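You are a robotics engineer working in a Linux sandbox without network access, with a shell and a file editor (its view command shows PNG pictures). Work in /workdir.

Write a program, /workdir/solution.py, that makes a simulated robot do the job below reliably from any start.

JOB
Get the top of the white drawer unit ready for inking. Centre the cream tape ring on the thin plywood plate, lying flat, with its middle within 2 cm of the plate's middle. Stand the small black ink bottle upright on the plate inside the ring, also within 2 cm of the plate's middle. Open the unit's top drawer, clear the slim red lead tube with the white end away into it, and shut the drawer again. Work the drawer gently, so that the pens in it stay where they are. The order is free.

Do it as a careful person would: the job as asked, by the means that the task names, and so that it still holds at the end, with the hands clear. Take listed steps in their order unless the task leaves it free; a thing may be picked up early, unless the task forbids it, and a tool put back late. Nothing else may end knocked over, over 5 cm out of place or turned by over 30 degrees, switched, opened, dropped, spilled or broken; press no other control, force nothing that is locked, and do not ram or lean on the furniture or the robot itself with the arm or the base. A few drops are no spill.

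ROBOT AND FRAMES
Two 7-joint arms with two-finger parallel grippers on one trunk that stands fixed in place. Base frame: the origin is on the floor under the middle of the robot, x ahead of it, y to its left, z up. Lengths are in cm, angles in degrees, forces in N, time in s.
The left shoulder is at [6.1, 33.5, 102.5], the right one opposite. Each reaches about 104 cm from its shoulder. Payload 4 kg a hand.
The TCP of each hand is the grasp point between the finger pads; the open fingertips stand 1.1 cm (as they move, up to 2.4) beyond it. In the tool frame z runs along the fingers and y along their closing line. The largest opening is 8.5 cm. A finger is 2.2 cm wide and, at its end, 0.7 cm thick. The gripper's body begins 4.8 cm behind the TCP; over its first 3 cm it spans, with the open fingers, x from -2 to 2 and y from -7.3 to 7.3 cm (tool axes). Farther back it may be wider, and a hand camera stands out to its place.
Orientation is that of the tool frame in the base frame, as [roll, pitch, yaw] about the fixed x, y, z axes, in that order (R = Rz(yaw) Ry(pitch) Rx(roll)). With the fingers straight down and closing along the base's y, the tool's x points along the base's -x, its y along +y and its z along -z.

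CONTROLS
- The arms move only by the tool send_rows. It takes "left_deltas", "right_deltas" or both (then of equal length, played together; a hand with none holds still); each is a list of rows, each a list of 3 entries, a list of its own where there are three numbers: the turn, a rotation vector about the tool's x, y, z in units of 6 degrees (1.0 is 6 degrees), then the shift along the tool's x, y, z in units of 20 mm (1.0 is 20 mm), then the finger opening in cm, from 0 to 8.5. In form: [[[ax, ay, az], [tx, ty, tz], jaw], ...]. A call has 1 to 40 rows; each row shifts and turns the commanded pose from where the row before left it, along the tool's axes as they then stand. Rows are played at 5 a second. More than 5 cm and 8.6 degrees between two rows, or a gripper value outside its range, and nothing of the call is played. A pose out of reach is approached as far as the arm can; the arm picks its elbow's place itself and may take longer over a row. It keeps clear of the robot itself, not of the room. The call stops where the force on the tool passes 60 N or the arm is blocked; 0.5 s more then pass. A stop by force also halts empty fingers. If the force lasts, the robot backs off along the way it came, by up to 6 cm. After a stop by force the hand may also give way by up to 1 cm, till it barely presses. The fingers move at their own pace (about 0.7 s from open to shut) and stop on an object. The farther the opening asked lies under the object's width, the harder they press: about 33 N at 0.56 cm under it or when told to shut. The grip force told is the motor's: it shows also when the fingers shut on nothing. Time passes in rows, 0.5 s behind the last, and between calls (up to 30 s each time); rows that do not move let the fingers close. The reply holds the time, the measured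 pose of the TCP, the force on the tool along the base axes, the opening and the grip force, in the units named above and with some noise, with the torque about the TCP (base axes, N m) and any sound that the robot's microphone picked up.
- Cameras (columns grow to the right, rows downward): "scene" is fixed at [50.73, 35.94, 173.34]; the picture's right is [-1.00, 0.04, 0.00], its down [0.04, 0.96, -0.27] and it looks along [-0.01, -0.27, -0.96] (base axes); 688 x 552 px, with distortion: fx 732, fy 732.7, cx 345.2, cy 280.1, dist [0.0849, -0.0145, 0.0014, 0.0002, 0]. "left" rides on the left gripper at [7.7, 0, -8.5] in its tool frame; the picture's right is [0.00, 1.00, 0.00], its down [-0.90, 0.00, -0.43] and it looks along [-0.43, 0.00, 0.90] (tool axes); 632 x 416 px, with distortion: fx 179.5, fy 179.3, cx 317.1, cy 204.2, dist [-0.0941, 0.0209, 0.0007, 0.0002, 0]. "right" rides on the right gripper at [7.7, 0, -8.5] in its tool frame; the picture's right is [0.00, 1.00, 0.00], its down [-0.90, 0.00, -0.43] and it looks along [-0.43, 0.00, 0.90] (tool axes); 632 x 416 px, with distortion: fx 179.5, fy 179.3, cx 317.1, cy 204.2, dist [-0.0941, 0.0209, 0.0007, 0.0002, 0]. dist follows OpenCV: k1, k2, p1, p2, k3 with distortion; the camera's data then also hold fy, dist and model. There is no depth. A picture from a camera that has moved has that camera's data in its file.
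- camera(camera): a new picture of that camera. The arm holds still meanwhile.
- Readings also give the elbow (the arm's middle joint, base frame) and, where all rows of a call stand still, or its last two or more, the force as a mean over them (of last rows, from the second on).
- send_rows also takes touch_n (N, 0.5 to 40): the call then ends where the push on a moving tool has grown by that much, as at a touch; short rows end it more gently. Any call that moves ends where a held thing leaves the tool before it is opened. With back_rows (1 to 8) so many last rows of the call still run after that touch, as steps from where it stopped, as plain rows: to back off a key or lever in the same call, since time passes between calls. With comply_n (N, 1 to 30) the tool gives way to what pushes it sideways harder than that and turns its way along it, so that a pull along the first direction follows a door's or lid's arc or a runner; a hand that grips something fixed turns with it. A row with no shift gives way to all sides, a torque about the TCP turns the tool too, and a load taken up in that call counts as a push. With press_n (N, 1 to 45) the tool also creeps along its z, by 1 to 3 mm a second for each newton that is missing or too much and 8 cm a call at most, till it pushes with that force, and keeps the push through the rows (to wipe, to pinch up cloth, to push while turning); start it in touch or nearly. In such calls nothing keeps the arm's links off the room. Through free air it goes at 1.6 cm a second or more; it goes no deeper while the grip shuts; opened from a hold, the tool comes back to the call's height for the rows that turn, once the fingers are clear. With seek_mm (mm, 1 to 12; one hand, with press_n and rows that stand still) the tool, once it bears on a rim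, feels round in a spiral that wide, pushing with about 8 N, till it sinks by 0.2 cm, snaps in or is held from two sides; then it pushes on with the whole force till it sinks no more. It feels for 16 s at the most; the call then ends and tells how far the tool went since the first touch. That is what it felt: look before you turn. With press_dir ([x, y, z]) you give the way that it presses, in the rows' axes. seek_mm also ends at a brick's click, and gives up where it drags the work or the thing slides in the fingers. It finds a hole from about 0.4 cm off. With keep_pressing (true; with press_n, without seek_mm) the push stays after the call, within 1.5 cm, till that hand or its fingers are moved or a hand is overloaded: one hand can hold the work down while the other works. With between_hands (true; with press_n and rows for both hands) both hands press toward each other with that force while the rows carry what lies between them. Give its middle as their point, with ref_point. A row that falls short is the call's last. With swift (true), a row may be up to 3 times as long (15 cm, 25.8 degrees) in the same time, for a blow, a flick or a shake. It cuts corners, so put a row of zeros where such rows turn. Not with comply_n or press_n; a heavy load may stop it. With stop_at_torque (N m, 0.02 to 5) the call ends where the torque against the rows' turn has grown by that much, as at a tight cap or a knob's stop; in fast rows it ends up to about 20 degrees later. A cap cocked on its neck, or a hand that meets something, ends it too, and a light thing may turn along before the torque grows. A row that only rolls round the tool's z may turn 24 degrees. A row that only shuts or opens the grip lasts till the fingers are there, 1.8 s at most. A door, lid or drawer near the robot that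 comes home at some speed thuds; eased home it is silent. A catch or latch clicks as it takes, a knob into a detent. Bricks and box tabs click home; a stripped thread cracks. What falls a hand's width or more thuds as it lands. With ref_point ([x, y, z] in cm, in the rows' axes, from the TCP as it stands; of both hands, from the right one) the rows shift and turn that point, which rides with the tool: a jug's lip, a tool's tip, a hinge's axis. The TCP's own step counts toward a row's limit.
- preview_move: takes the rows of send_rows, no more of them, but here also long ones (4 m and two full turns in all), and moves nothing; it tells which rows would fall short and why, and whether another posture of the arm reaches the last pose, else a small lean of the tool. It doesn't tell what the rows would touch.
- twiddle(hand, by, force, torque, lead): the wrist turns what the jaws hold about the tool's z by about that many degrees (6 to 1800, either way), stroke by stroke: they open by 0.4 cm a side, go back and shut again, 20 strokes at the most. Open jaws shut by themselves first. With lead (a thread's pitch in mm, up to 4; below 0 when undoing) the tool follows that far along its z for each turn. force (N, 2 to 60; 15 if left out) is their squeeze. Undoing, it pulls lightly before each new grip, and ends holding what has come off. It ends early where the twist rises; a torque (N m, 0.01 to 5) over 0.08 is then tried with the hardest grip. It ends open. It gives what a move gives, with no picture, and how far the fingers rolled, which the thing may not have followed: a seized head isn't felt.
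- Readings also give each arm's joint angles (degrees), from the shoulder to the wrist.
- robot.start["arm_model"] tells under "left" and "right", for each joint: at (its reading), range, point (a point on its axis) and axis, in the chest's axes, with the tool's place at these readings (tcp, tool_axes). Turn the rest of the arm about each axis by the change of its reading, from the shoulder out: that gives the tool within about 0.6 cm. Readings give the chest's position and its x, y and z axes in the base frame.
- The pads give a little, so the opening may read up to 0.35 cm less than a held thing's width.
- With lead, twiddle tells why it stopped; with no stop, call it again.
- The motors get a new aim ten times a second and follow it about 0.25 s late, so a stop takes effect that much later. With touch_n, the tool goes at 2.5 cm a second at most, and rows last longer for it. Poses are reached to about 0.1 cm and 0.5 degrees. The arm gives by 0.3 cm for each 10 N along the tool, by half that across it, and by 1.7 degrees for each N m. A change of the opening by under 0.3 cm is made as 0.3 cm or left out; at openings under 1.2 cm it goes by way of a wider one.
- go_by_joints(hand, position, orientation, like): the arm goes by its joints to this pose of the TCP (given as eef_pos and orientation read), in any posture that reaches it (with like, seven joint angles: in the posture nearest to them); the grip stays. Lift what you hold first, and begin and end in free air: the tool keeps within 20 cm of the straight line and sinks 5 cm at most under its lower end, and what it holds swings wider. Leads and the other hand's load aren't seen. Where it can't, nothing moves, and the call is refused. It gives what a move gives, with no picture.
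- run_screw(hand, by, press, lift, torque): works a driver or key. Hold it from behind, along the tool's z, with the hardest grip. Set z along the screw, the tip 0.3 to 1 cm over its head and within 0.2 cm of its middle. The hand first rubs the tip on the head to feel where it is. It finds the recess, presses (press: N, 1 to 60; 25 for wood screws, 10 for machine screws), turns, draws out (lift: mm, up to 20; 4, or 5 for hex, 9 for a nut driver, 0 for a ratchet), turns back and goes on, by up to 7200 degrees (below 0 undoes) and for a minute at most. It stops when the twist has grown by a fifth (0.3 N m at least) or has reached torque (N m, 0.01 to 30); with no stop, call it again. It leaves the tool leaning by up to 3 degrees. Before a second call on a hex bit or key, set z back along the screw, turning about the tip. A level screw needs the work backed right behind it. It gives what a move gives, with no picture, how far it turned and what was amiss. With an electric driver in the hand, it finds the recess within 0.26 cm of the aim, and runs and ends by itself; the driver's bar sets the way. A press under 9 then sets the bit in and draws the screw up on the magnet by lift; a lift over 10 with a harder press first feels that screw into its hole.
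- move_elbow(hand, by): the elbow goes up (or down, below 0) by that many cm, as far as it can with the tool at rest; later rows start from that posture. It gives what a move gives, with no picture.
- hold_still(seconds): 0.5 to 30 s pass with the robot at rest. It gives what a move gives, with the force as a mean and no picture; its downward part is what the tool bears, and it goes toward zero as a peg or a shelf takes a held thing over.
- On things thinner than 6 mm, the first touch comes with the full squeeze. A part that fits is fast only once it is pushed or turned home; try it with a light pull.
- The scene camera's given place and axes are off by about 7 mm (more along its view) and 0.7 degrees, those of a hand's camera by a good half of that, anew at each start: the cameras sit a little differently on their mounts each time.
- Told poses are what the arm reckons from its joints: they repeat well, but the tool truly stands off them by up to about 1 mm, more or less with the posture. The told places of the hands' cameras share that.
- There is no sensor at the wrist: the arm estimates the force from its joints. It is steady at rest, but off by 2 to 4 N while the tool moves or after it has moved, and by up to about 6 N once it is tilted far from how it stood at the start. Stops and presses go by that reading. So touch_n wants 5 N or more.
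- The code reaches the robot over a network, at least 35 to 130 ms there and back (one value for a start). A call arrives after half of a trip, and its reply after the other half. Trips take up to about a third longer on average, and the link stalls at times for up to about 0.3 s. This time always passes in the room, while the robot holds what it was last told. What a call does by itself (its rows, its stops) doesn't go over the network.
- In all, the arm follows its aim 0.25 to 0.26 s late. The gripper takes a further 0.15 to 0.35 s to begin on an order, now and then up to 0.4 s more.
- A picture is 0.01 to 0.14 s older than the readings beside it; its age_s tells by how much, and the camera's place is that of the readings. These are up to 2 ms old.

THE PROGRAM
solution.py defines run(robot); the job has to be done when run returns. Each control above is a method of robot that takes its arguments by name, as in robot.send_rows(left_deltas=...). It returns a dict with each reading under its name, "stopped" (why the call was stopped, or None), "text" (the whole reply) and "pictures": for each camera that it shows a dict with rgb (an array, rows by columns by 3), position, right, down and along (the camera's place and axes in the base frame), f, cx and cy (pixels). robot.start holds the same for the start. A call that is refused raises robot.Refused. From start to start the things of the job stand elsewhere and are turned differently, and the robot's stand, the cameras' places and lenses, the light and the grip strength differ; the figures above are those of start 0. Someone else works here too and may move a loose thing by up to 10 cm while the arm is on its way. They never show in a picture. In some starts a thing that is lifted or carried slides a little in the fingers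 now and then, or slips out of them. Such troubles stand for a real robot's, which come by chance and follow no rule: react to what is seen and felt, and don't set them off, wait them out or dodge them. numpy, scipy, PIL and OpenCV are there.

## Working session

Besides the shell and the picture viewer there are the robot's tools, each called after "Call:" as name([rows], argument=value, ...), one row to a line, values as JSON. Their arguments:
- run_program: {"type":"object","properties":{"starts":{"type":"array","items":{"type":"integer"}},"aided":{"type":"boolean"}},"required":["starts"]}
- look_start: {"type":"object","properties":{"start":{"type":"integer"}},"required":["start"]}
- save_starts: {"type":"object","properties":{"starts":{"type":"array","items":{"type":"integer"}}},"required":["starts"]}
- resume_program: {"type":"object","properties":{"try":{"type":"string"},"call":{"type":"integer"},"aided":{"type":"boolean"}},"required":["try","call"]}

Start 0 reads:
clock: 0.0
left_eef_pos: [30.96, 21.44, 97.75]
left_orientation: [-180.0, 0.1, -179.9]
left_force: [0.0, 0.0, 0.0]
left_moment: [0.0, 0.0, 0.0]
left_finger_gap: 8.53
left_finger_force: 0.1
left_joint angles: [15.2, 0.7, -9.4, 119.6, 0.2, 59.6, 155.2]
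left_elbow: [6.49, 33.4, 144.58]
right_eef_pos: [52.61, -13.56, 97.91]
right_orientation: [-180.0, 0.0, -180.0]
right_force: [0.0, 0.0, 0.0]
right_moment: [0.0, 0.0, 0.0]
right_finger_gap: 8.53
right_finger_force: 0.0
right_joint angles: [2.8, 33.8, -33.9, 78.5, 18.8, 73.4, 142.4]
right_elbow: [29.1, -32.49, 137.71]
chest position: [-0.01, 0.01, 102.48]
chest axes: [[1.0, 0.0004, 0.0], [-0.0004, 1.0, 0.0], [0.0, 0.0, 1.0]]
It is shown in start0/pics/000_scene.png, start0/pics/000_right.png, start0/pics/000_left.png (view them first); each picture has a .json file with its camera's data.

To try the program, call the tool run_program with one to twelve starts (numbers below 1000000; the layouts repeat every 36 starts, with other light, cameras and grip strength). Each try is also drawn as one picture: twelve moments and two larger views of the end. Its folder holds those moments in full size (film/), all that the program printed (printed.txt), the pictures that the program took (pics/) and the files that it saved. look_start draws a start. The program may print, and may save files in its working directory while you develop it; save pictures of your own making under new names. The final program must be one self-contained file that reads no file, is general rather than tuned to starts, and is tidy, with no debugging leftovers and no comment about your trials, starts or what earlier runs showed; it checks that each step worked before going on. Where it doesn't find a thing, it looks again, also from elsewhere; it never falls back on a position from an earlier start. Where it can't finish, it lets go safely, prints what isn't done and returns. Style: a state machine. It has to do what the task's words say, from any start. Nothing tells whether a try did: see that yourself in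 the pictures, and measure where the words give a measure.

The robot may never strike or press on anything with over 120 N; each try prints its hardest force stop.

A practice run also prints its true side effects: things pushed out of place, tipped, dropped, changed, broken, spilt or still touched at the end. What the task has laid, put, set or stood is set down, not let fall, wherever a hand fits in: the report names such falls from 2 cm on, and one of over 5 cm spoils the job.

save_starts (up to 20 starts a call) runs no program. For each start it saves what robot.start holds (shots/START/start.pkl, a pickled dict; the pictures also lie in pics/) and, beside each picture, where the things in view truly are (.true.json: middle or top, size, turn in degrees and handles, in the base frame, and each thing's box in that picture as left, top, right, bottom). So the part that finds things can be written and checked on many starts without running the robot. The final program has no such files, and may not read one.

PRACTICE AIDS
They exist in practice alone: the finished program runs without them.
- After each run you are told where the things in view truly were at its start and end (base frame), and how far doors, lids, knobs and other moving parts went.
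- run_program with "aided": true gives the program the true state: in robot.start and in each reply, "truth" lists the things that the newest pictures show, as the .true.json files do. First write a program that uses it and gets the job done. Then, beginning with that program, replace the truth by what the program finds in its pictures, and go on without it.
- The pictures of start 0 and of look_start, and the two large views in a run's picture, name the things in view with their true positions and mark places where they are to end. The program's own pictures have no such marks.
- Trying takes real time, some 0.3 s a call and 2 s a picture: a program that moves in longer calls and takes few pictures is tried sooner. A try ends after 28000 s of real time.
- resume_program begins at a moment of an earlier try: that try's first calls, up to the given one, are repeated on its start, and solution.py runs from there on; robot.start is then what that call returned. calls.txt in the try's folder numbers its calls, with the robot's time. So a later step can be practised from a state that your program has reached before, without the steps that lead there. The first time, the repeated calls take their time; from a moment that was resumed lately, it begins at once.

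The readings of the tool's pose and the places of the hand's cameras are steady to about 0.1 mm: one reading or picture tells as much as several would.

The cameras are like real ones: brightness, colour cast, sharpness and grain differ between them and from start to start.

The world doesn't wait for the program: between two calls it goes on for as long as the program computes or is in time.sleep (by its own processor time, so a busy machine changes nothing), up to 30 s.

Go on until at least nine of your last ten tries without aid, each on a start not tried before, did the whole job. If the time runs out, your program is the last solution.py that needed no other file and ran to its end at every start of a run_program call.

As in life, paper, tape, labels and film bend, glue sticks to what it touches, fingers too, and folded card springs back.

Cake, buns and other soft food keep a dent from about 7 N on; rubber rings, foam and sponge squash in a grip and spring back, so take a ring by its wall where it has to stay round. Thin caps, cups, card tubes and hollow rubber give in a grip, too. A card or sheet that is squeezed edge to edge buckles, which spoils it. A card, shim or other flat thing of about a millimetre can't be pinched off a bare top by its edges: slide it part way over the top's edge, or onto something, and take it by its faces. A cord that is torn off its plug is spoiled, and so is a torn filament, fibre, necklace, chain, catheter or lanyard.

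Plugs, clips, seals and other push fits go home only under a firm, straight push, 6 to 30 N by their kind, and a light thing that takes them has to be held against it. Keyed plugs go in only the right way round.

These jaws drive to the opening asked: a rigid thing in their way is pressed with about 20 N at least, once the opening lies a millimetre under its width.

```bash
cd /workdir; ls -laR . | head -50; cat start0/pics/*.json; nproc; free -g; python3 -V; pip list 2>/dev/null
```

```text
.:
total 16
drwxr-xr-x  4 agent agent 4096 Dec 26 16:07 .
drwxr-xr-x 22 root  root  4096 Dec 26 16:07 ..
drwxr-xr-x  2 agent agent 4096 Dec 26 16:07 pics
drwxr-xr-x  3 agent agent 4096 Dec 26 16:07 start0

./pics:
total 8
drwxr-xr-x 2 agent agent 4096 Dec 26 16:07 .
drwxr-xr-x 4 agent agent 4096 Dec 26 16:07 ..

./start0:
total 12
drwxr-xr-x 3 agent agent 4096 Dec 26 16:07 .
drwxr-xr-x 4 agent agent 4096 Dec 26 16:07 ..
drwxr-xr-x 2 agent agent 4096 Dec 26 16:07 pics

./start0/pics:
total 1428
drwxr-xr-x 2 agent agent   4096 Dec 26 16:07 .
drwxr-xr-x 3 agent agent   4096 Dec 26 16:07 ..
-rw-r--r-- 1 agent agent    268 Jan  1  1970 000_left.json
-rw-r--r-- 1 agent agent 428543 Jan  1  1970 000_left.png
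-rw-r--r-- 1 agent agent    271 Jan  1  1970 000_right.json
-rw-r--r-- 1 agent agent 427559 Jan  1  1970 000_right.png
-rw-r--r-- 1 agent agent    272 Jan  1  1970 000_scene.json
-rw-r--r-- 1 agent agent 578882 Jan  1  1970 000_scene.png
{"position": [23.27, 21.32, 106.19], "right": [-0.0017, 1.0, 0.0], "down": [0.9022, 0.0015, 0.4312], "along": [0.4312, 0.0008, -0.9022], "f": 179.5, "cx": 317.1, "cy": 204.2, "fy": 179.3, "dist": [-0.0941, 0.0209, 0.0007, 0.0002, 0], "model": "radial", "age_s": 0.023}{"position": [44.9, -13.55, 106.44], "right": [-0.0003, 1.0, 0.0004], "down": [0.9029, 0.0002, 0.4297], "along": [0.4297, 0.0005, -0.9029], "f": 179.5, "cx": 317.1, "cy": 204.2, "fy": 179.3, "dist": [-0.0941, 0.0209, 0.0007, 0.0002, 0], "model": "radial", "age_s": 0.025}{"position": [50.73, 35.94, 173.34], "right": [-0.9991, 0.0428, 0.0], "down": [0.0413, 0.9632, -0.2657], "along": [-0.0114, -0.2655, -0.964], "f": 732.0, "cx": 345.2, "cy": 280.1, "fy": 732.7, "dist": [0.0849, -0.0145, 0.0014, 0.0002, 0], "model": "radial", "age_s": 0.09}2
               total        used        free      shared  buff/cache   available
Mem:               3           0           3           0           0           3
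Swap:              0           0           0
Python 3.13.15
```

View /workdir/start0/pics/000_scene.png

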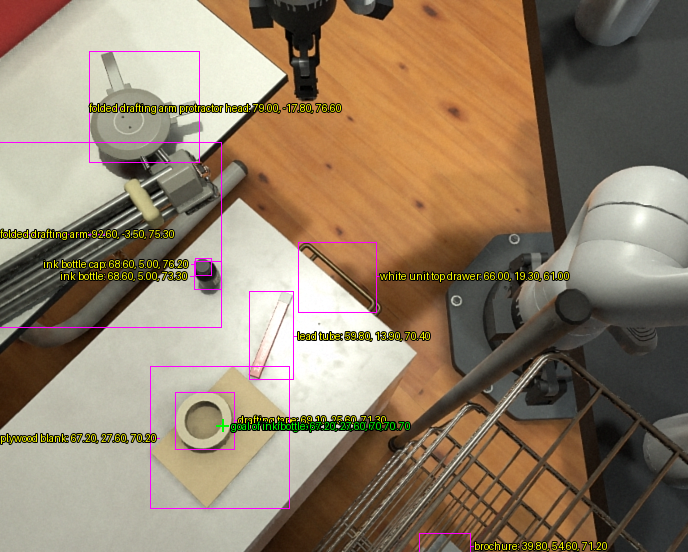

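View /workdir/start0/pics/000_right.png

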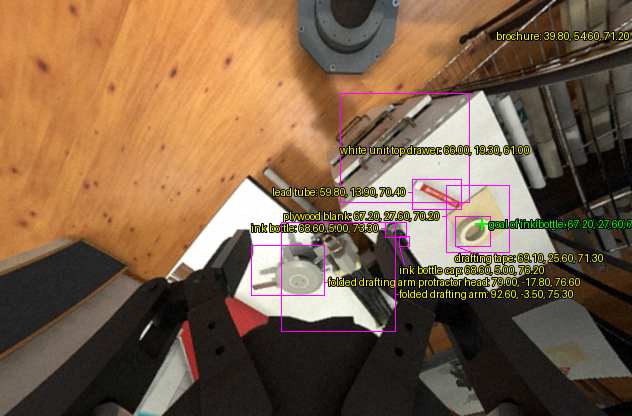

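View /workdir/start0/pics/000_left.png

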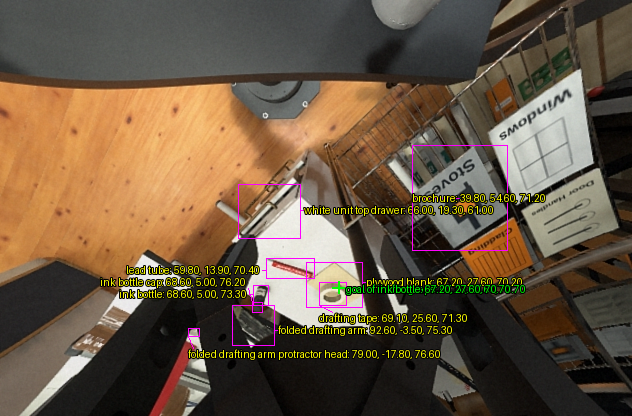

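Call:
save_starts(starts=[0,1,2,3,4,5,6,7,8,9,10,11,12,13,14,15,16,17,18,19])

```text
shots/0: start.pkl, pics/000_scene.true.json, pics/000_right.true.json, pics/000_left.true.json
shots/1: start.pkl, pics/000_scene.true.json, pics/000_right.true.json, pics/000_left.true.json
shots/2: start.pkl, pics/000_scene.true.json, pics/000_right.true.json, pics/000_left.true.json
shots/3: start.pkl, pics/000_scene.true.json, pics/000_right.true.json, pics/000_left.true.json
shots/4: start.pkl, pics/000_scene.true.json, pics/000_right.true.json, pics/000_left.true.json
shots/5: start.pkl, pics/000_scene.true.json, pics/000_right.true.json, pics/000_left.true.json
shots/6: start.pkl, pics/000_scene.true.json, pics/000_right.true.json, pics/000_left.true.json
shots/7: start.pkl, pics/000_scene.true.json, pics/000_right.true.json, pics/000_left.true.json
shots/8: start.pkl, pics/000_scene.true.json, pics/000_right.true.json, pics/000_left.true.json
shots/9: start.pkl, pics/000_scene.true.json, pics/000_right.true.json, pics/000_left.true.json
shots/10: start.pkl, pics/000_scene.true.json, pics/000_right.true.json, pics/000_left.true.json
shots/11: start.pkl, pics/000_scene.true.json, pics/000_right.true.json, pics/000_left.true.json
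shots/12: start.pkl, pics/000_scene.true.json, pics/000_right.true.json, pics/000_left.true.json
shots/13: start.pkl, pics/000_scene.true.json, pics/000_right.true.json, pics/000_left.true.json
shots/14: start.pkl, pics/000_scene.true.json, pics/000_right.true.json, pics/000_left.true.json
shots/15: start.pkl, pics/000_scene.true.json, pics/000_right.true.json, pics/000_left.true.json
shots/16: start.pkl, pics/000_scene.true.json, pics/000_right.true.json, pics/000_left.true.json
shots/17: start.pkl, pics/000_scene.true.json, pics/000_right.true.json, pics/000_left.true.json
shots/18: start.pkl, pics/000_scene.true.json, pics/000_right.true.json, pics/000_left.true.json
shots/19: start.pkl, pics/000_scene.true.json, pics/000_right.true.json, pics/000_left.true.json
```

```bash
cd /workdir; ls shots/0 shots/0/pics; cat shots/0/pics/000_scene.true.json; echo; cat shots/0/pics/000_right.true.json; echo; python3 -c "
import pickle
s=pickle.load(open('shots/0/start.pkl','rb'))
for k,v in s.items():
    if k=='pictures':
        for c,p in v.items(): print(c,{a:(b if a!='rgb' else b.shape) for a,b in p.items()})
    else: print(k,':',v)
import numpy,scipy,cv2,PIL
print(numpy.__version__,scipy.__version__,cv2.__version__,PIL.__version__)
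"
```

```text
shots/0:
pics
start.pkl

shots/0/pics:
000_left.json
000_left.png
000_left.true.json
000_right.json
000_right.png
000_right.true.json
000_scene.json
000_scene.png
000_scene.true.json
{"time_s": 0.0, "things": [{"name": "drafting tape", "centre": [69.1, 25.6, 71.3], "size": [7.6, 7.6, 1.9], "yaw": -45.0, "tilt": 0, "foot_top_z": [70.4, 72.3], "box": [175, 392, 234, 449]}, {"name": "plywood blank", "centre": [67.2, 27.6, 70.2], "size": [16.0, 11.0, 0.4], "yaw": 45.0, "tilt": 0, "foot_top_z": [70.0, 70.4], "box": [150, 366, 289, 508]}, {"name": "ink bottle", "centre": [68.6, 5.0, 73.3], "size": [3.2, 3.2, 6.6], "yaw": -45.0, "tilt": 0, "foot_top_z": [70.0, 76.6], "box": [194, 261, 221, 289]}, {"name": "white unit top drawer", "centre": [66.0, 19.3, 61.0], "handles": [[49.1, 2.5, 61.7]], "moves": "slides", "axis": [-0.71, -0.71, 0.0], "now": 0.6, "shut_open": [0.0, 38.0], "box": [298, 242, 376, 312]}, {"name": "lead tube", "centre": [59.8, 13.9, 70.4], "size": [13.0, 1.6, 0.9], "yaw": -113.0, "tilt": 0, "foot_top_z": [70.0, 70.9], "box": [249, 291, 293, 379]}, {"name": "ink bottle cap", "centre": [68.6, 5.0, 76.2], "size": [2.1, 2.1, 1.5], "yaw": -45.0, "tilt": 0, "foot_top_z": [75.5, 77.0], "box": [195, 258, 211, 275]}, {"name": "folded drafting arm protractor head", "centre": [79.0, -17.8, 76.6], "handles": [[82.2, -27.3, 76.3]], "moves": "turns", "axis": [0.0, 0.0, 1.0], "pivot": [79.1, -17.5, 70.5], "now": -0.0, "shut_open": [-45.0, 45.0], "box": [89, 51, 199, 162]}, {"name": "brochure", "centre": [39.8, 54.6, 71.2], "size": [14.8, 21.0, 0.4], "yaw": -45.0, "tilt": 0, "foot_top_z": [71.0, 71.4], "box": [419, 533, 470, 562]}, {"name": "folded drafting arm", "centre": [92.6, -3.5, 75.3], "size": [20.8, 48.8, 9.6], "yaw": -58.0, "tilt": 0, "foot_top_z": [70.5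, 80.1], "box": [-10, 142, 221, 327]}]}
{"time_s": 0.0, "things": [{"name": "drafting tape", "centre": [69.1, 25.6, 71.3], "size": [7.6, 7.6, 1.9], "yaw": -45.0, "tilt": 0, "foot_top_z": [70.4, 72.3], "box": [455, 216, 490, 246]}, {"name": "plywood blank", "centre": [67.2, 27.6, 70.2], "size": [16.0, 11.0, 0.4], "yaw": 45.0, "tilt": 0, "foot_top_z": [70.0, 70.4], "box": [446, 185, 509, 252]}, {"name": "ink bottle", "centre": [68.6, 5.0, 73.3], "size": [3.2, 3.2, 6.6], "yaw": -45.0, "tilt": 0, "foot_top_z": [70.0, 76.6], "box": [385, 222, 406, 237]}, {"name": "white unit top drawer", "centre": [66.0, 19.3, 61.0], "handles": [[49.1, 2.5, 61.7]], "moves": "slides", "axis": [-0.71, -0.71, 0.0], "now": 0.6, "shut_open": [0.0, 38.0], "box": [340, 93, 469, 202]}, {"name": "lead tube", "centre": [59.8, 13.9, 70.4], "size": [13.0, 1.6, 0.9], "yaw": -113.0, "tilt": 0, "foot_top_z": [70.0, 70.9], "box": [412, 179, 461, 209]}, {"name": "ink bottle cap", "centre": [68.6, 5.0, 76.2], "size": [2.1, 2.1, 1.5], "yaw": -45.0, "tilt": 0, "foot_top_z": [75.5, 77.0], "box": [399, 236, 409, 246]}, {"name": "folded drafting arm protractor head", "centre": [79.0, -17.8, 76.6], "handles": [[82.2, -27.3, 76.3]], "moves": "turns", "axis": [0.0, 0.0, 1.0], "pivot": [79.1, -17.5, 70.5], "now": -0.0, "shut_open": [-45.0, 45.0], "box": [251, 245, 324, 295]}, {"name": "brochure", "centre": [39.8, 54.6, 71.2], "size": [14.8, 21.0, 0.4], "yaw": -45.0, "tilt": 0, "foot_top_z": [71.0, 71.4], "box": [639, -88, 960, 165]}, {"name": "folded drafting arm", "centre": [92.6, -3.5, 75.3], "size": [20.8, 48.8, 9.6], "yaw": -58.0, "tilt": 0, "foot_top_z": [70.5, 80.1], "box": [281, 222, 395, 331]}]}
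stopped : None
text : clock: 0.0
left_eef_pos: [30.96, 21.44, 97.75]
left_orientation: [-180.0, 0.1, -179.9]
left_force: [0.0, 0.0, 0.0]
left_moment: [0.0, 0.0, 0.0]
left_finger_gap: 8.53
left_finger_force: 0.1
left_joint angles: [15.2, 0.7, -9.4, 119.6, 0.2, 59.6, 155.2]
left_elbow: [6.49, 33.4, 144.58]
right_eef_pos: [52.61, -13.56, 97.91]
right_orientation: [-180.0, 0.0, -180.0]
right_force: [0.0, 0.0, 0.0]
right_moment: [0.0, 0.0, 0.0]
right_finger_gap: 8.53
right_finger_force: 0.0
right_joint angles: [2.8, 33.8, -33.9, 78.5, 18.8, 73.4, 142.4]
right_elbow: [29.1, -32.49, 137.71]
chest position: [-0.01, 0.01, 102.48]
chest axes: [[1.0, 0.0004, 0.0], [-0.0004, 1.0, 0.0], [0.0, 0.0, 1.0]]
clock : 0.0
left_eef_pos : [30.96, 21.44, 97.75]
left_orientation : [-180.0, 0.1, -179.9]
left_force : [0.0, 0.0, 0.0]
left_moment : [0.0, 0.0, 0.0]
left_finger_gap : 8.53
left_finger_force : 0.1
left_joint angles : [15.2, 0.7, -9.4, 119.6, 0.2, 59.6, 155.2]
left_elbow : [6.49, 33.4, 144.58]
right_eef_pos : [52.61, -13.56, 97.91]
right_orientation : [-180.0, 0.0, -180.0]
right_force : [0.0, 0.0, 0.0]
right_moment : [0.0, 0.0, 0.0]
right_finger_gap : 8.53
right_finger_force : 0.0
right_joint angles : [2.8, 33.8, -33.9, 78.5, 18.8, 73.4, 142.4]
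right_elbow : [29.1, -32.49, 137.71]
chest position : [-0.01, 0.01, 102.48]
chest axes : [[1.0, 0.0004, 0.0], [-0.0004, 1.0, 0.0], [0.0, 0.0, 1.0]]
scene {'position': array([ 50.73,  35.94, 173.34]), 'right': array([-0.9991,  0.0428,  0.    ]), 'down': array([ 0.0413,  0.9632, -0.2657]), 'along': array([-0.0114, -0.2655, -0.964 ]), 'f': 732.0, 'cx': 345.2, 'cy': 280.1, 'fy': 732.7, 'dist': array([ 0.0849, -0.0145,  0.0014,  0.0002,  0.    ]), 'model': 'radial', 'age_s': 0.09, 'rgb': (552, 688, 3)}
right {'position': array([ 44.9 , -13.55, 106.44]), 'right': array([-3.e-04,  1.e+00,  4.e-04]), 'down': array([9.029e-01, 2.000e-04, 4.297e-01]), 'along': array([ 4.297e-01,  5.000e-04, -9.029e-01]), 'f': 179.5, 'cx': 317.1, 'cy': 204.2, 'fy': 179.3, 'dist': array([-0.0941,  0.0209,  0.0007,  0.0002,  0.    ]), 'model': 'radial', 'age_s': 0.025, 'rgb': (416, 632, 3)}
left {'position': array([ 23.27,  21.32, 106.19]), 'right': array([-0.0017,  1.    ,  0.    ]), 'down': array([0.9022, 0.0015, 0.4312]), 'along': array([ 4.312e-01,  8.000e-04, -9.022e-01]), 'f': 179.5, 'cx': 317.1, 'cy': 204.2, 'fy': 179.3, 'dist': array([-0.0941,  0.0209,  0.0007,  0.0002,  0.    ]), 'model': 'radial', 'age_s': 0.023, 'rgb': (416, 632, 3)}
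arm_model : {'left': {'at': [15.22, 0.72, -9.42, 119.57, 0.15, 59.64, 155.2], 'range': [[-175.0, 175.0], [-126.0, 126.0], [-175.0, 175.0], [2.0, 145.0], [-175.0, 175.0], [-117.0, 117.0], [-175.0, 175.0]], 'point': [[6.0, 33.0, -12.84], [6.14, 33.52, 0.0], [6.56, 34.06, 21.04], [6.55, 33.42, 42.07], [22.64, 25.31, 31.57], [30.94, 21.47, 26.22], [30.95, 21.45, 9.48]], 'axis': [[0.0, 0.0, -1.0], [0.2626, 0.9649, 0.0], [0.0121, -0.0033, 0.9999], [0.4171, 0.9089, -0.0021], [0.7844, -0.3611, -0.5043], [0.4183, 0.9083, 0.0002], [0.0013, -0.0003, -1.0]], 'slides': [False, False, False, False, False, False, False], 'tcp': [30.97, 21.44, -4.73], 'tool_axes': [[-1.0, -0.0014, -0.0013], [-0.0014, 1.0, -0.0003], [0.0013, -0.0003, -1.0]]}, 'right': {'at': [2.85, 33.76, -33.86, 78.48, 18.84, 73.39, 142.44], 'range': [[-175.0, 175.0], [-126.0, 126.0], [-175.0, 175.0], [2.0, 145.0], [-175.0, 175.0], [-117.0, 117.0], [-175.0, 175.0]], 'point': [[6.0, -33.0, -12.84], [6.03, -33.54, 0.0], [17.73, -33.59, 17.49], [29.09, -32.5, 35.18], [44.59, -19.8, 29.41], [52.63, -13.6, 26.38], [52.61, -13.58, 9.64]], 'axis': [[0.0, 0.0, 1.0], [-0.0497, 0.9988, 0.0], [-0.555, -0.0276, -0.8314], [-0.5039, 0.8063, 0.3096], [-0.7593, -0.5844, 0.2862], [-0.6099, 0.7925, 0.0002], [0.0003, 0.0, 1.0]], 'slides': [False, False, False, False, False, False, False], 'tcp': [52.61, -13.59, -4.57], 'tool_axes': [[-1.0, -0.0003, 0.0003], [-0.0003, 1.0, 0.0], [-0.0003, 0.0, -1.0]]}}
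2.3.5 1.16.1 4.12.0 12.3.0
```

Call:
save_starts(starts=[20,21,22,23,24,25,26,27,28,29,30,31,32,33,34,35])

```text
shots/20: start.pkl, pics/000_scene.true.json, pics/000_right.true.json, pics/000_left.true.json
shots/21: start.pkl, pics/000_scene.true.json, pics/000_right.true.json, pics/000_left.true.json
shots/22: start.pkl, pics/000_scene.true.json, pics/000_right.true.json, pics/000_left.true.json
shots/23: start.pkl, pics/000_scene.true.json, pics/000_right.true.json, pics/000_left.true.json
shots/24: start.pkl, pics/000_scene.true.json, pics/000_right.true.json, pics/000_left.true.json
shots/25: start.pkl, pics/000_scene.true.json, pics/000_right.true.json, pics/000_left.true.json
shots/26: start.pkl, pics/000_scene.true.json, pics/000_right.true.json, pics/000_left.true.json
shots/27: start.pkl, pics/000_scene.true.json, pics/000_right.true.json, pics/000_left.true.json
shots/28: start.pkl, pics/000_scene.true.json, pics/000_right.true.json, pics/000_left.true.json
shots/29: start.pkl, pics/000_scene.true.json, pics/000_right.true.json, pics/000_left.true.json
shots/30: start.pkl, pics/000_scene.true.json, pics/000_right.true.json, pics/000_left.true.json
shots/31: start.pkl, pics/000_scene.true.json, pics/000_right.true.json, pics/000_left.true.json
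shots/32: start.pkl, pics/000_scene.true.json, pics/000_right.true.json, pics/000_left.true.json
shots/33: start.pkl, pics/000_scene.true.json, pics/000_right.true.json, pics/000_left.true.json
shots/34: start.pkl, pics/000_scene.true.json, pics/000_right.true.json, pics/000_left.true.json
shots/35: start.pkl, pics/000_scene.true.json, pics/000_right.true.json, pics/000_left.true.json
```

```bash
cd /workdir; mkdir -p dev; cat > dev/tab.py <<'E'
import json,glob,pickle,numpy as np
from PIL import Image, ImageDraw
for s in range(36):
    th={}
    for c in ['left','right','scene']:
        for t in json.load(open(f'shots/{s}/pics/000_{c}.true.json'))['things']: th[t['name']]=t
    st=pickle.load(open(f'shots/{s}/start.pkl','rb'))
    o=f"{s:2d} "
    for n in ['drafting tape','plywood blank','ink bottle','lead tube']:
        t=th.get(n)
        o+= f"{n[:5]} {t['centre']} {t['yaw']:.0f} " if t else f"{n} NONE "
    t=th.get('white unit top drawer')
    o+= f"H {t['handles']} {t['axis']} {t['now']}" if t else 'NO DRAWER'
    print(o)
    print('     L',st['left_eef_pos'],'R',st['right_eef_pos'],'cam',st['pictures']['scene']['position'],st['pictures']['scene']['f'],[n for n in th if n not in ['drafting tape','plywood blank','ink bottle','lead tube','white unit top drawer','ink bottle cap']])
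for c in ['scene','left','right']:
  for k in range(3):
    ims=[]
    W,H=(516,414) if c=='scene' else (506,333)
    M=Image.new('RGB',(W*4,H*3))
    for i in range(12):
        s=k*12+i
        im=Image.fromarray(pickle.load(open(f'shots/{s}/start.pkl','rb'))['pictures'][c]['rgb']).resize((W,H))
        ImageDraw.Draw(im).text((5,5),str(s),fill=(0,255,0))
        M.paste(im,((i%4)*W,(i//4)*H))
    M.save(f'dev/m_{c}{k}.jpg',quality=90)
E
python3 dev/tab.py
```

```text
 0 draft [69.1, 25.6, 71.3] -45 plywo [67.2, 27.6, 70.2] 45 ink b [68.6, 5.0, 73.3] -45 lead  [59.8, 13.9, 70.4] -113 H [[49.1, 2.5, 61.7]] [-0.71, -0.71, 0.0] 0.6
     L [30.96, 21.44, 97.75] R [52.61, -13.56, 97.91] cam [ 50.73  35.94 173.34] 732.0 ['folded drafting arm protractor head', 'brochure', 'folded drafting arm']
 1 draft [30.8, 77.0, 71.3] 0 plywo [28.0, 77.0, 70.2] 90 ink b [45.0, 62.0, 73.3] 0 lead  [32.7, 57.6, 70.4] -18 H [[33.0, 46.5, 61.7]] [0.0, -1.0, 0.0] 0.6
     L [20.79, 78.17, 100.96] R [36.95, 7.05, 100.27] cam [ 37.52  66.3  175.85] 695.4 ['brochure']
 2 draft [79.7, 29.2, 71.3] -45 plywo [77.8, 31.1, 70.2] 45 ink b [79.2, 8.5, 73.3] -45 lead  [64.8, 25.6, 70.4] 169 H [[59.7, 6.0, 61.7]] [-0.71, -0.71, 0.0] 0.6
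     L [40.26, 22.24, 92.63] R [53.62, -8.51, 99.88] cam [ 93.76  24.01 170.13] 658.7 ['brochure', 'folded drafting arm protractor head']
 3 draft [72.7, 29.2, 71.3] -45 plywo [70.7, 31.1, 70.2] 45 ink b [72.1, 8.5, 73.3] -45 lead  [56.6, 22.8, 70.4] -39 H [[52.7, 6.0, 61.7]] [-0.71, -0.71, 0.0] 0.6
     L [31.04, 21.26, 97.49] R [52.46, -14.41, 97.19] cam [8.2980e+01 1.1000e-01 1.7023e+02] 732.0 ['folded drafting arm protractor head']
 4 draft [72.7, 29.2, 71.3] -45 plywo [70.7, 31.1, 70.2] 45 ink b [72.1, 8.5, 73.3] -45 lead  [54.2, 23.5, 70.4] 10 H [[52.7, 6.0, 61.7]] [-0.71, -0.71, 0.0] 0.6
     L [54.7, 30.68, 90.88] R [52.29, -14.76, 95.97] cam [ 52.09  -2.63 173.71] 732.0 ['brochure', 'folded drafting arm protractor head', 'white unit second drawer']
 5 draft [92.0, -0.8, 71.3] -90 plywo [92.0, 2.0, 70.2] 0 ink b [77.0, -15.0, 73.3] -90 lead  [75.7, 7.5, 70.4] -167 H [[61.5, -3.0, 61.7]] [-1.0, 0.0, 0.0] 0.6
     L [57.5, 25.1, 92.24] R [50.48, -20.14, 99.41] cam [ 56.93  -9.43 174.12] 679.0 ['folded drafting arm protractor head', 'brochure']
 6 draft [54.2, 85.8, 100.9] -48 plywo [70.7, 38.2, 70.2] 45 ink b [72.1, 15.6, 73.3] -45 lead  [58.7, 21.4, 70.4] -128 H [[52.7, 13.1, 61.7]] [-0.71, -0.71, 0.0] 0.6
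     L [58.4, 43.48, 92.51] R [45.7, -5.3, 98.47] cam [ 25.11  -5.85 202.63] 732.0 ['brochure', 'folded drafting arm protractor head']
 7 draft [72.7, 29.2, 71.3] -45 plywo [70.7, 31.1, 70.2] 45 ink b [72.1, 8.5, 73.3] -45 lead  [55.1, 21.8, 70.4] -90 H [[52.7, 6.0, 61.7]] [-0.71, -0.71, 0.0] 0.6
     L [53.22, 32.26, 101.02] R [45.65, -5.07, 100.93] cam [ 88.67  25.76 168.91] 668.3 ['brochure']
 8 draft [76.2, 32.7, 71.3] -45 plywo [74.2, 34.7, 70.2] 45 ink b [75.7, 12.1, 73.3] -45 lead  [66.4, 20.6, 70.4] 115 H [[56.2, 9.6, 61.7]] [-0.71, -0.71, 0.0] 0.6
     L [36.51, 28.03, 90.49] R [52.76, -13.0, 100.76] cam [ 33.65  21.03 173.19] 732.0 ['brochure', 'folded drafting arm protractor head']
 9 draft [79.7, 22.1, 71.3] -45 plywo [77.8, 24.1, 70.2] 45 ink b [79.2, 1.4, 73.3] -45 lead  [67.2, 12.5, 70.4] 26 H [[59.8, -1.0, 61.7]] [-0.71, -0.71, 0.0] 0.6
     L [32.02, 19.86, 94.31] R [50.03, -21.23, 99.95] cam [ 76.55  19.   175.95] 620.3 ['brochure']
10 draft [87.0, 14.2, 71.3] -90 plywo [87.0, 17.0, 70.2] 0 ink b [72.0, 0.0, 73.3] -90 lead  [67.4, 15.2, 70.4] 159 H [[56.5, 12.0, 61.7]] [-1.0, 0.0, 0.0] 0.6
     L [55.94, 42.53, 100.8] R [53.23, -10.75, 93.67] cam [ 29.87  11.62 168.3 ] 524.2 ['folded drafting arm protractor head', 'folded drafting arm', 'casement catalogue', 'stair catalogue', 'brochure', 'ironwork catalogue']
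11 draft [72.7, 29.2, 71.3] -45 plywo [70.7, 31.1, 70.2] 45 ink b [72.1, 8.5, 73.3] -45 lead  [61.4, 13.6, 70.4] 153 H [[52.7, 6.0, 61.7]] [-0.71, -0.71, 0.0] 0.6
     L [30.21, 22.48, 98.57] R [52.81, -12.82, 98.86] cam [ 37.1   13.78 174.83] 732.0 ['folded drafting arm protractor head']
12 draft [76.2, 25.7, 71.3] -45 plywo [74.2, 27.6, 70.2] 45 ink b [75.7, 5.0, 73.3] -45 lead  [55.4, 19.8, 70.4] 167 H [[56.2, 2.5, 61.7]] [-0.71, -0.71, 0.0] 0.6
     L [33.49, 17.11, 92.57] R [51.55, -17.18, 95.59] cam [ 38.71  -1.49 173.11] 564.0 ['folded drafting arm protractor head']
13 draft [76.2, 32.7, 71.3] -45 plywo [74.2, 34.7, 70.2] 45 ink b [75.7, 12.1, 73.3] -45 lead  [62.6, 22.8, 70.4] 172 H [[56.2, 9.6, 61.7]] [-0.71, -0.71, 0.0] 0.6
     L [38.57, 25.06, 91.06] R [45.65, -5.66, 94.01] cam [ 61.11  44.57 172.16] 732.0 ['brochure', 'folded drafting arm protractor head']
14 draft [72.7, 29.2, 71.3] -45 plywo [70.7, 31.1, 70.2] 45 ink b [72.1, 8.5, 73.3] -45 lead  [68.4, 14.8, 70.4] -112 H [[52.7, 6.0, 61.7]] [-0.71, -0.71, 0.0] 0.6
     L [57.78, 32.52, 91.88] R [53.5, -9.36, 90.18] cam [ 77.12  29.91 171.19] 652.0 ['folded drafting arm protractor head', 'brochure', 'folded drafting arm', 'white unit second drawer']
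15 draft [72.7, 29.2, 71.3] -45 plywo [70.7, 31.1, 70.2] 45 ink b [72.1, 8.5, 73.3] -45 lead  [58.1, 15.0, 70.4] -148 H [[52.7, 6.0, 61.7]] [-0.71, -0.71, 0.0] 0.6
     L [31.41, 20.65, 93.24] R [52.85, -12.82, 90.1] cam [ 44.01  15.39 175.35] 732.0 ['folded drafting arm protractor head', 'folded drafting arm']
16 draft [76.2, 32.7, 71.3] -45 plywo [74.2, 34.7, 70.2] 45 ink b [75.7, 12.1, 73.3] -45 lead  [61.3, 19.0, 70.4] -9 H [[56.2, 9.6, 61.7]] [-0.71, -0.71, 0.0] 0.6
     L [36.72, 27.7, 98.62] R [53.54, -9.53, 91.04] cam [ 67.81  20.14 175.68] 664.3 ['folded drafting arm protractor head', 'brochure']
17 draft [87.0, 4.2, 71.3] -90 plywo [87.0, 7.0, 70.2] 0 ink b [72.0, -10.0, 73.3] -90 lead  [68.4, 12.3, 70.4] 33 H [[56.5, 2.0, 61.7]] [-1.0, 0.0, 0.0] 0.6
     L [53.58, 32.55, 99.06] R [57.4, -25.09, 93.91] cam [ 83.05  -0.56 172.75] 635.3 ['folded drafting arm protractor head', 'folded drafting arm', 'casement catalogue', 'stair catalogue', 'rural architecture book', 'magazine file', 'sketch book']
18 draft [72.7, 29.2, 71.3] -45 plywo [70.7, 31.1, 70.2] 45 ink b [72.1, 8.5, 73.3] -45 lead  [64.4, 14.9, 70.4] -121 H [[52.7, 6.0, 61.7]] [-0.71, -0.71, 0.0] 0.6
     L [30.24, 22.41, 99.88] R [53.51, -9.6, 94.22] cam [ 56.6   -5.06 173.73] 732.0 ['folded drafting arm protractor head']
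19 draft [72.7, 22.1, 71.3] -45 plywo [70.7, 24.0, 70.2] 45 ink b [72.1, 1.4, 73.3] -45 lead  [64.5, 2.7, 70.4] 40 H [[52.7, -1.1, 61.7]] [-0.71, -0.71, 0.0] 0.6
     L [32.16, 19.49, 92.32] R [50.37, -20.19, 96.11] cam [ 82.34  -1.97 171.38] 732.0 ['folded drafting arm protractor head', 'brochure']
20 draft [69.1, 25.6, 71.3] -45 plywo [67.2, 27.6, 70.2] 45 ink b [68.6, 4.9, 73.3] -45 lead  [60.3, 7.0, 70.4] -38 H [[49.1, 2.5, 61.7]] [-0.71, -0.71, 0.0] 0.6
     L [30.81, 21.52, 93.83] R [52.25, -14.86, 92.87] cam [ 84.75   8.15 169.77] 732.0 ['folded drafting arm protractor head', 'brochure', 'folded drafting arm']
21 draft [72.7, 29.2, 71.3] -45 plywo [70.7, 31.1, 70.2] 45 ink b [72.1, 8.5, 73.3] -45 lead  [62.4, 18.5, 70.4] 117 H [[52.7, 6.0, 61.7]] [-0.71, -0.71, 0.0] 0.6
     L [32.92, 18.29, 99.6] R [52.54, -13.89, 96.81] cam [ 34.68   2.51 172.14] 577.5 ['folded drafting arm protractor head']
22 draft [72.7, 36.3, 71.3] -45 plywo [70.7, 38.2, 70.2] 45 ink b [72.1, 15.6, 73.3] -45 lead  [54.7, 34.1, 70.4] -138 H [[52.7, 13.1, 61.7]] [-0.71, -0.71, 0.0] 0.6
     L [17.41, 92.19, 91.93] R [45.68, -5.33, 90.78] cam [ 3.3730e+01 -2.0000e-02  1.8287e+02] 609.1 ['lettering machine write button', 'lettering machine p key', 'lettering machine o key', 'lettering machine l key', 'lettering machine clear key', 'lettering machine i key', 'lettering machine k key', 'lettering machine u key', 'lettering machine j key', 'lettering machine m key', 'lettering machine y key']
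23 draft [72.7, 29.2, 71.3] -45 plywo [70.7, 31.1, 70.2] 45 ink b [72.1, 8.5, 73.3] -45 lead  [64.7, 9.1, 70.4] 58 H [[52.7, 6.0, 61.7]] [-0.71, -0.71, 0.0] 0.6
     L [40.92, 20.94, 93.66] R [53.22, -11.26, 96.22] cam [ 45.02  29.24 172.84] 732.0 ['folded drafting arm protractor head', 'brochure']
24 draft [72.7, 29.2, 71.3] -45 plywo [70.7, 31.1, 70.2] 45 ink b [72.1, 8.5, 73.3] -45 lead  [60.0, 15.7, 70.4] 123 H [[52.7, 6.0, 61.7]] [-0.71, -0.71, 0.0] 0.6
     L [32.96, 18.18, 94.91] R [53.56, -9.24, 93.68] cam [ 44.32   5.2  174.2 ] 601.1 ['folded drafting arm protractor head', 'folded drafting arm']
25 draft [69.1, 25.6, 71.3] -45 plywo [67.2, 27.6, 70.2] 45 ink b [68.6, 4.9, 73.3] -45 lead  [56.1, 12.1, 70.4] -152 H [[49.1, 2.5, 61.7]] [-0.71, -0.71, 0.0] 0.6
     L [31.52, 20.53, 94.84] R [56.8, -15.85, 92.01] cam [ 65.18  -6.23 172.68] 732.0 ['folded drafting arm protractor head', 'folded drafting arm', 'brochure']
26 draft [76.2, 25.7, 71.3] -45 plywo [74.2, 27.6, 70.2] 45 ink b [75.7, 5.0, 73.3] -45 lead  [60.2, 13.1, 70.4] -139 H [[56.2, 2.5, 61.7]] [-0.71, -0.71, 0.0] 0.6
     L [33.21, 17.73, 92.34] R [58.57, -22.39, 92.53] cam [ 78.96  -9.46 170.88] 732.0 ['folded drafting arm protractor head', 'brochure']
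27 draft [72.7, 29.2, 71.3] -45 plywo [70.7, 31.1, 70.2] 45 ink b [72.1, 8.5, 73.3] -45 lead  [57.6, 21.7, 70.4] 45 H [[52.7, 6.0, 61.7]] [-0.71, -0.71, 0.0] 0.6
     L [29.42, 23.42, 99.69] R [53.67, -8.79, 97.93] cam [ 68.72  51.82 206.18] 732.0 ['folded drafting arm protractor head']
28 draft [72.7, 22.1, 71.3] -45 plywo [70.7, 24.1, 70.2] 45 ink b [72.1, 1.4, 73.3] -45 lead  [53.4, 14.4, 70.4] -34 H [[52.7, -1.0, 61.7]] [-0.71, -0.71, 0.0] 0.6
     L [32.89, 18.26, 100.63] R [52.55, -13.76, 95.21] cam [ 42.13  13.14 175.64] 732.0 ['folded drafting arm protractor head']
29 draft [76.2, 32.7, 71.3] -45 plywo [74.2, 34.6, 70.2] 45 ink b [75.7, 12.0, 73.3] -45 lead  [57.1, 25.9, 70.4] -123 H [[56.2, 9.5, 61.7]] [-0.71, -0.71, 0.0] 0.6
     L [38.08, 25.77, 97.04] R [45.71, -4.9, 97.54] cam [ 38.42  27.11 173.29] 732.0 []
30 draft [87.0, -5.8, 71.3] -90 plywo [87.0, -3.0, 70.2] 0 ink b [72.0, -20.0, 73.3] -90 lead  [70.1, -5.1, 70.4] -10 H [[56.5, -8.0, 61.7]] [-1.0, 0.0, 0.0] 0.6
     L [55.56, 21.44, 94.16] R [53.53, -32.65, 97.29] cam [ 33.89 -17.77 205.29] 732.0 ['folded drafting arm protractor head', 'folded drafting arm', 'casement catalogue', 'stair catalogue', 'brochure', 'stove catalogue']
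31 draft [69.1, 32.7, 71.3] -45 plywo [67.2, 34.6, 70.2] 45 ink b [68.6, 12.0, 73.3] -45 lead  [46.6, 26.1, 70.4] 100 H [[49.1, 9.5, 61.7]] [-0.71, -0.71, 0.0] 0.6
     L [54.91, 37.32, 98.1] R [46.01, -1.3, 97.61] cam [ 40.08   8.11 174.4 ] 576.5 ['brochure', 'folded drafting arm protractor head']
32 draft [72.7, 29.2, 71.3] -45 plywo [70.7, 31.1, 70.2] 45 ink b [72.1, 8.5, 73.3] -45 lead  [53.4, 26.3, 70.4] 27 H [[52.7, 6.0, 61.7]] [-0.71, -0.71, 0.0] 0.6
     L [31.34, 20.82, 95.07] R [45.66, -5.36, 100.4] cam [ 61.17  21.09 175.77] 691.2 ['folded drafting arm protractor head']
33 draft [79.7, 29.2, 71.3] -45 plywo [77.8, 31.1, 70.2] 45 ink b [79.2, 8.5, 73.3] -45 lead  [68.0, 19.9, 70.4] 120 H [[59.8, 6.0, 61.7]] [-0.71, -0.71, 0.0] 0.6
     L [37.83, 26.16, 94.24] R [53.7, -8.55, 97.65] cam [ 90.45  10.04 171.64] 732.0 ['brochure', 'folded drafting arm protractor head']
34 draft [72.7, 29.2, 71.3] -45 plywo [70.7, 31.1, 70.2] 45 ink b [72.1, 8.5, 73.3] -45 lead  [53.9, 19.6, 70.4] 76 H [[52.7, 6.0, 61.7]] [-0.71, -0.71, 0.0] 0.6
     L [31.39, 20.64, 90.66] R [52.71, -13.17, 100.24] cam [ 82.94  25.91 171.23] 616.6 ['folded drafting arm protractor head', 'brochure']
35 draft [72.7, 29.2, 71.3] -45 plywo [70.7, 31.1, 70.2] 45 ink b [72.1, 8.5, 73.3] -45 lead  [62.6, 14.9, 70.4] -130 H [[52.7, 6.0, 61.7]] [-0.71, -0.71, 0.0] 0.6
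     L [32.91, 18.22, 100.56] R [45.54, -6.34, 95.77] cam [ 88.38  22.51 169.38] 671.2 ['folded drafting arm protractor head']
```

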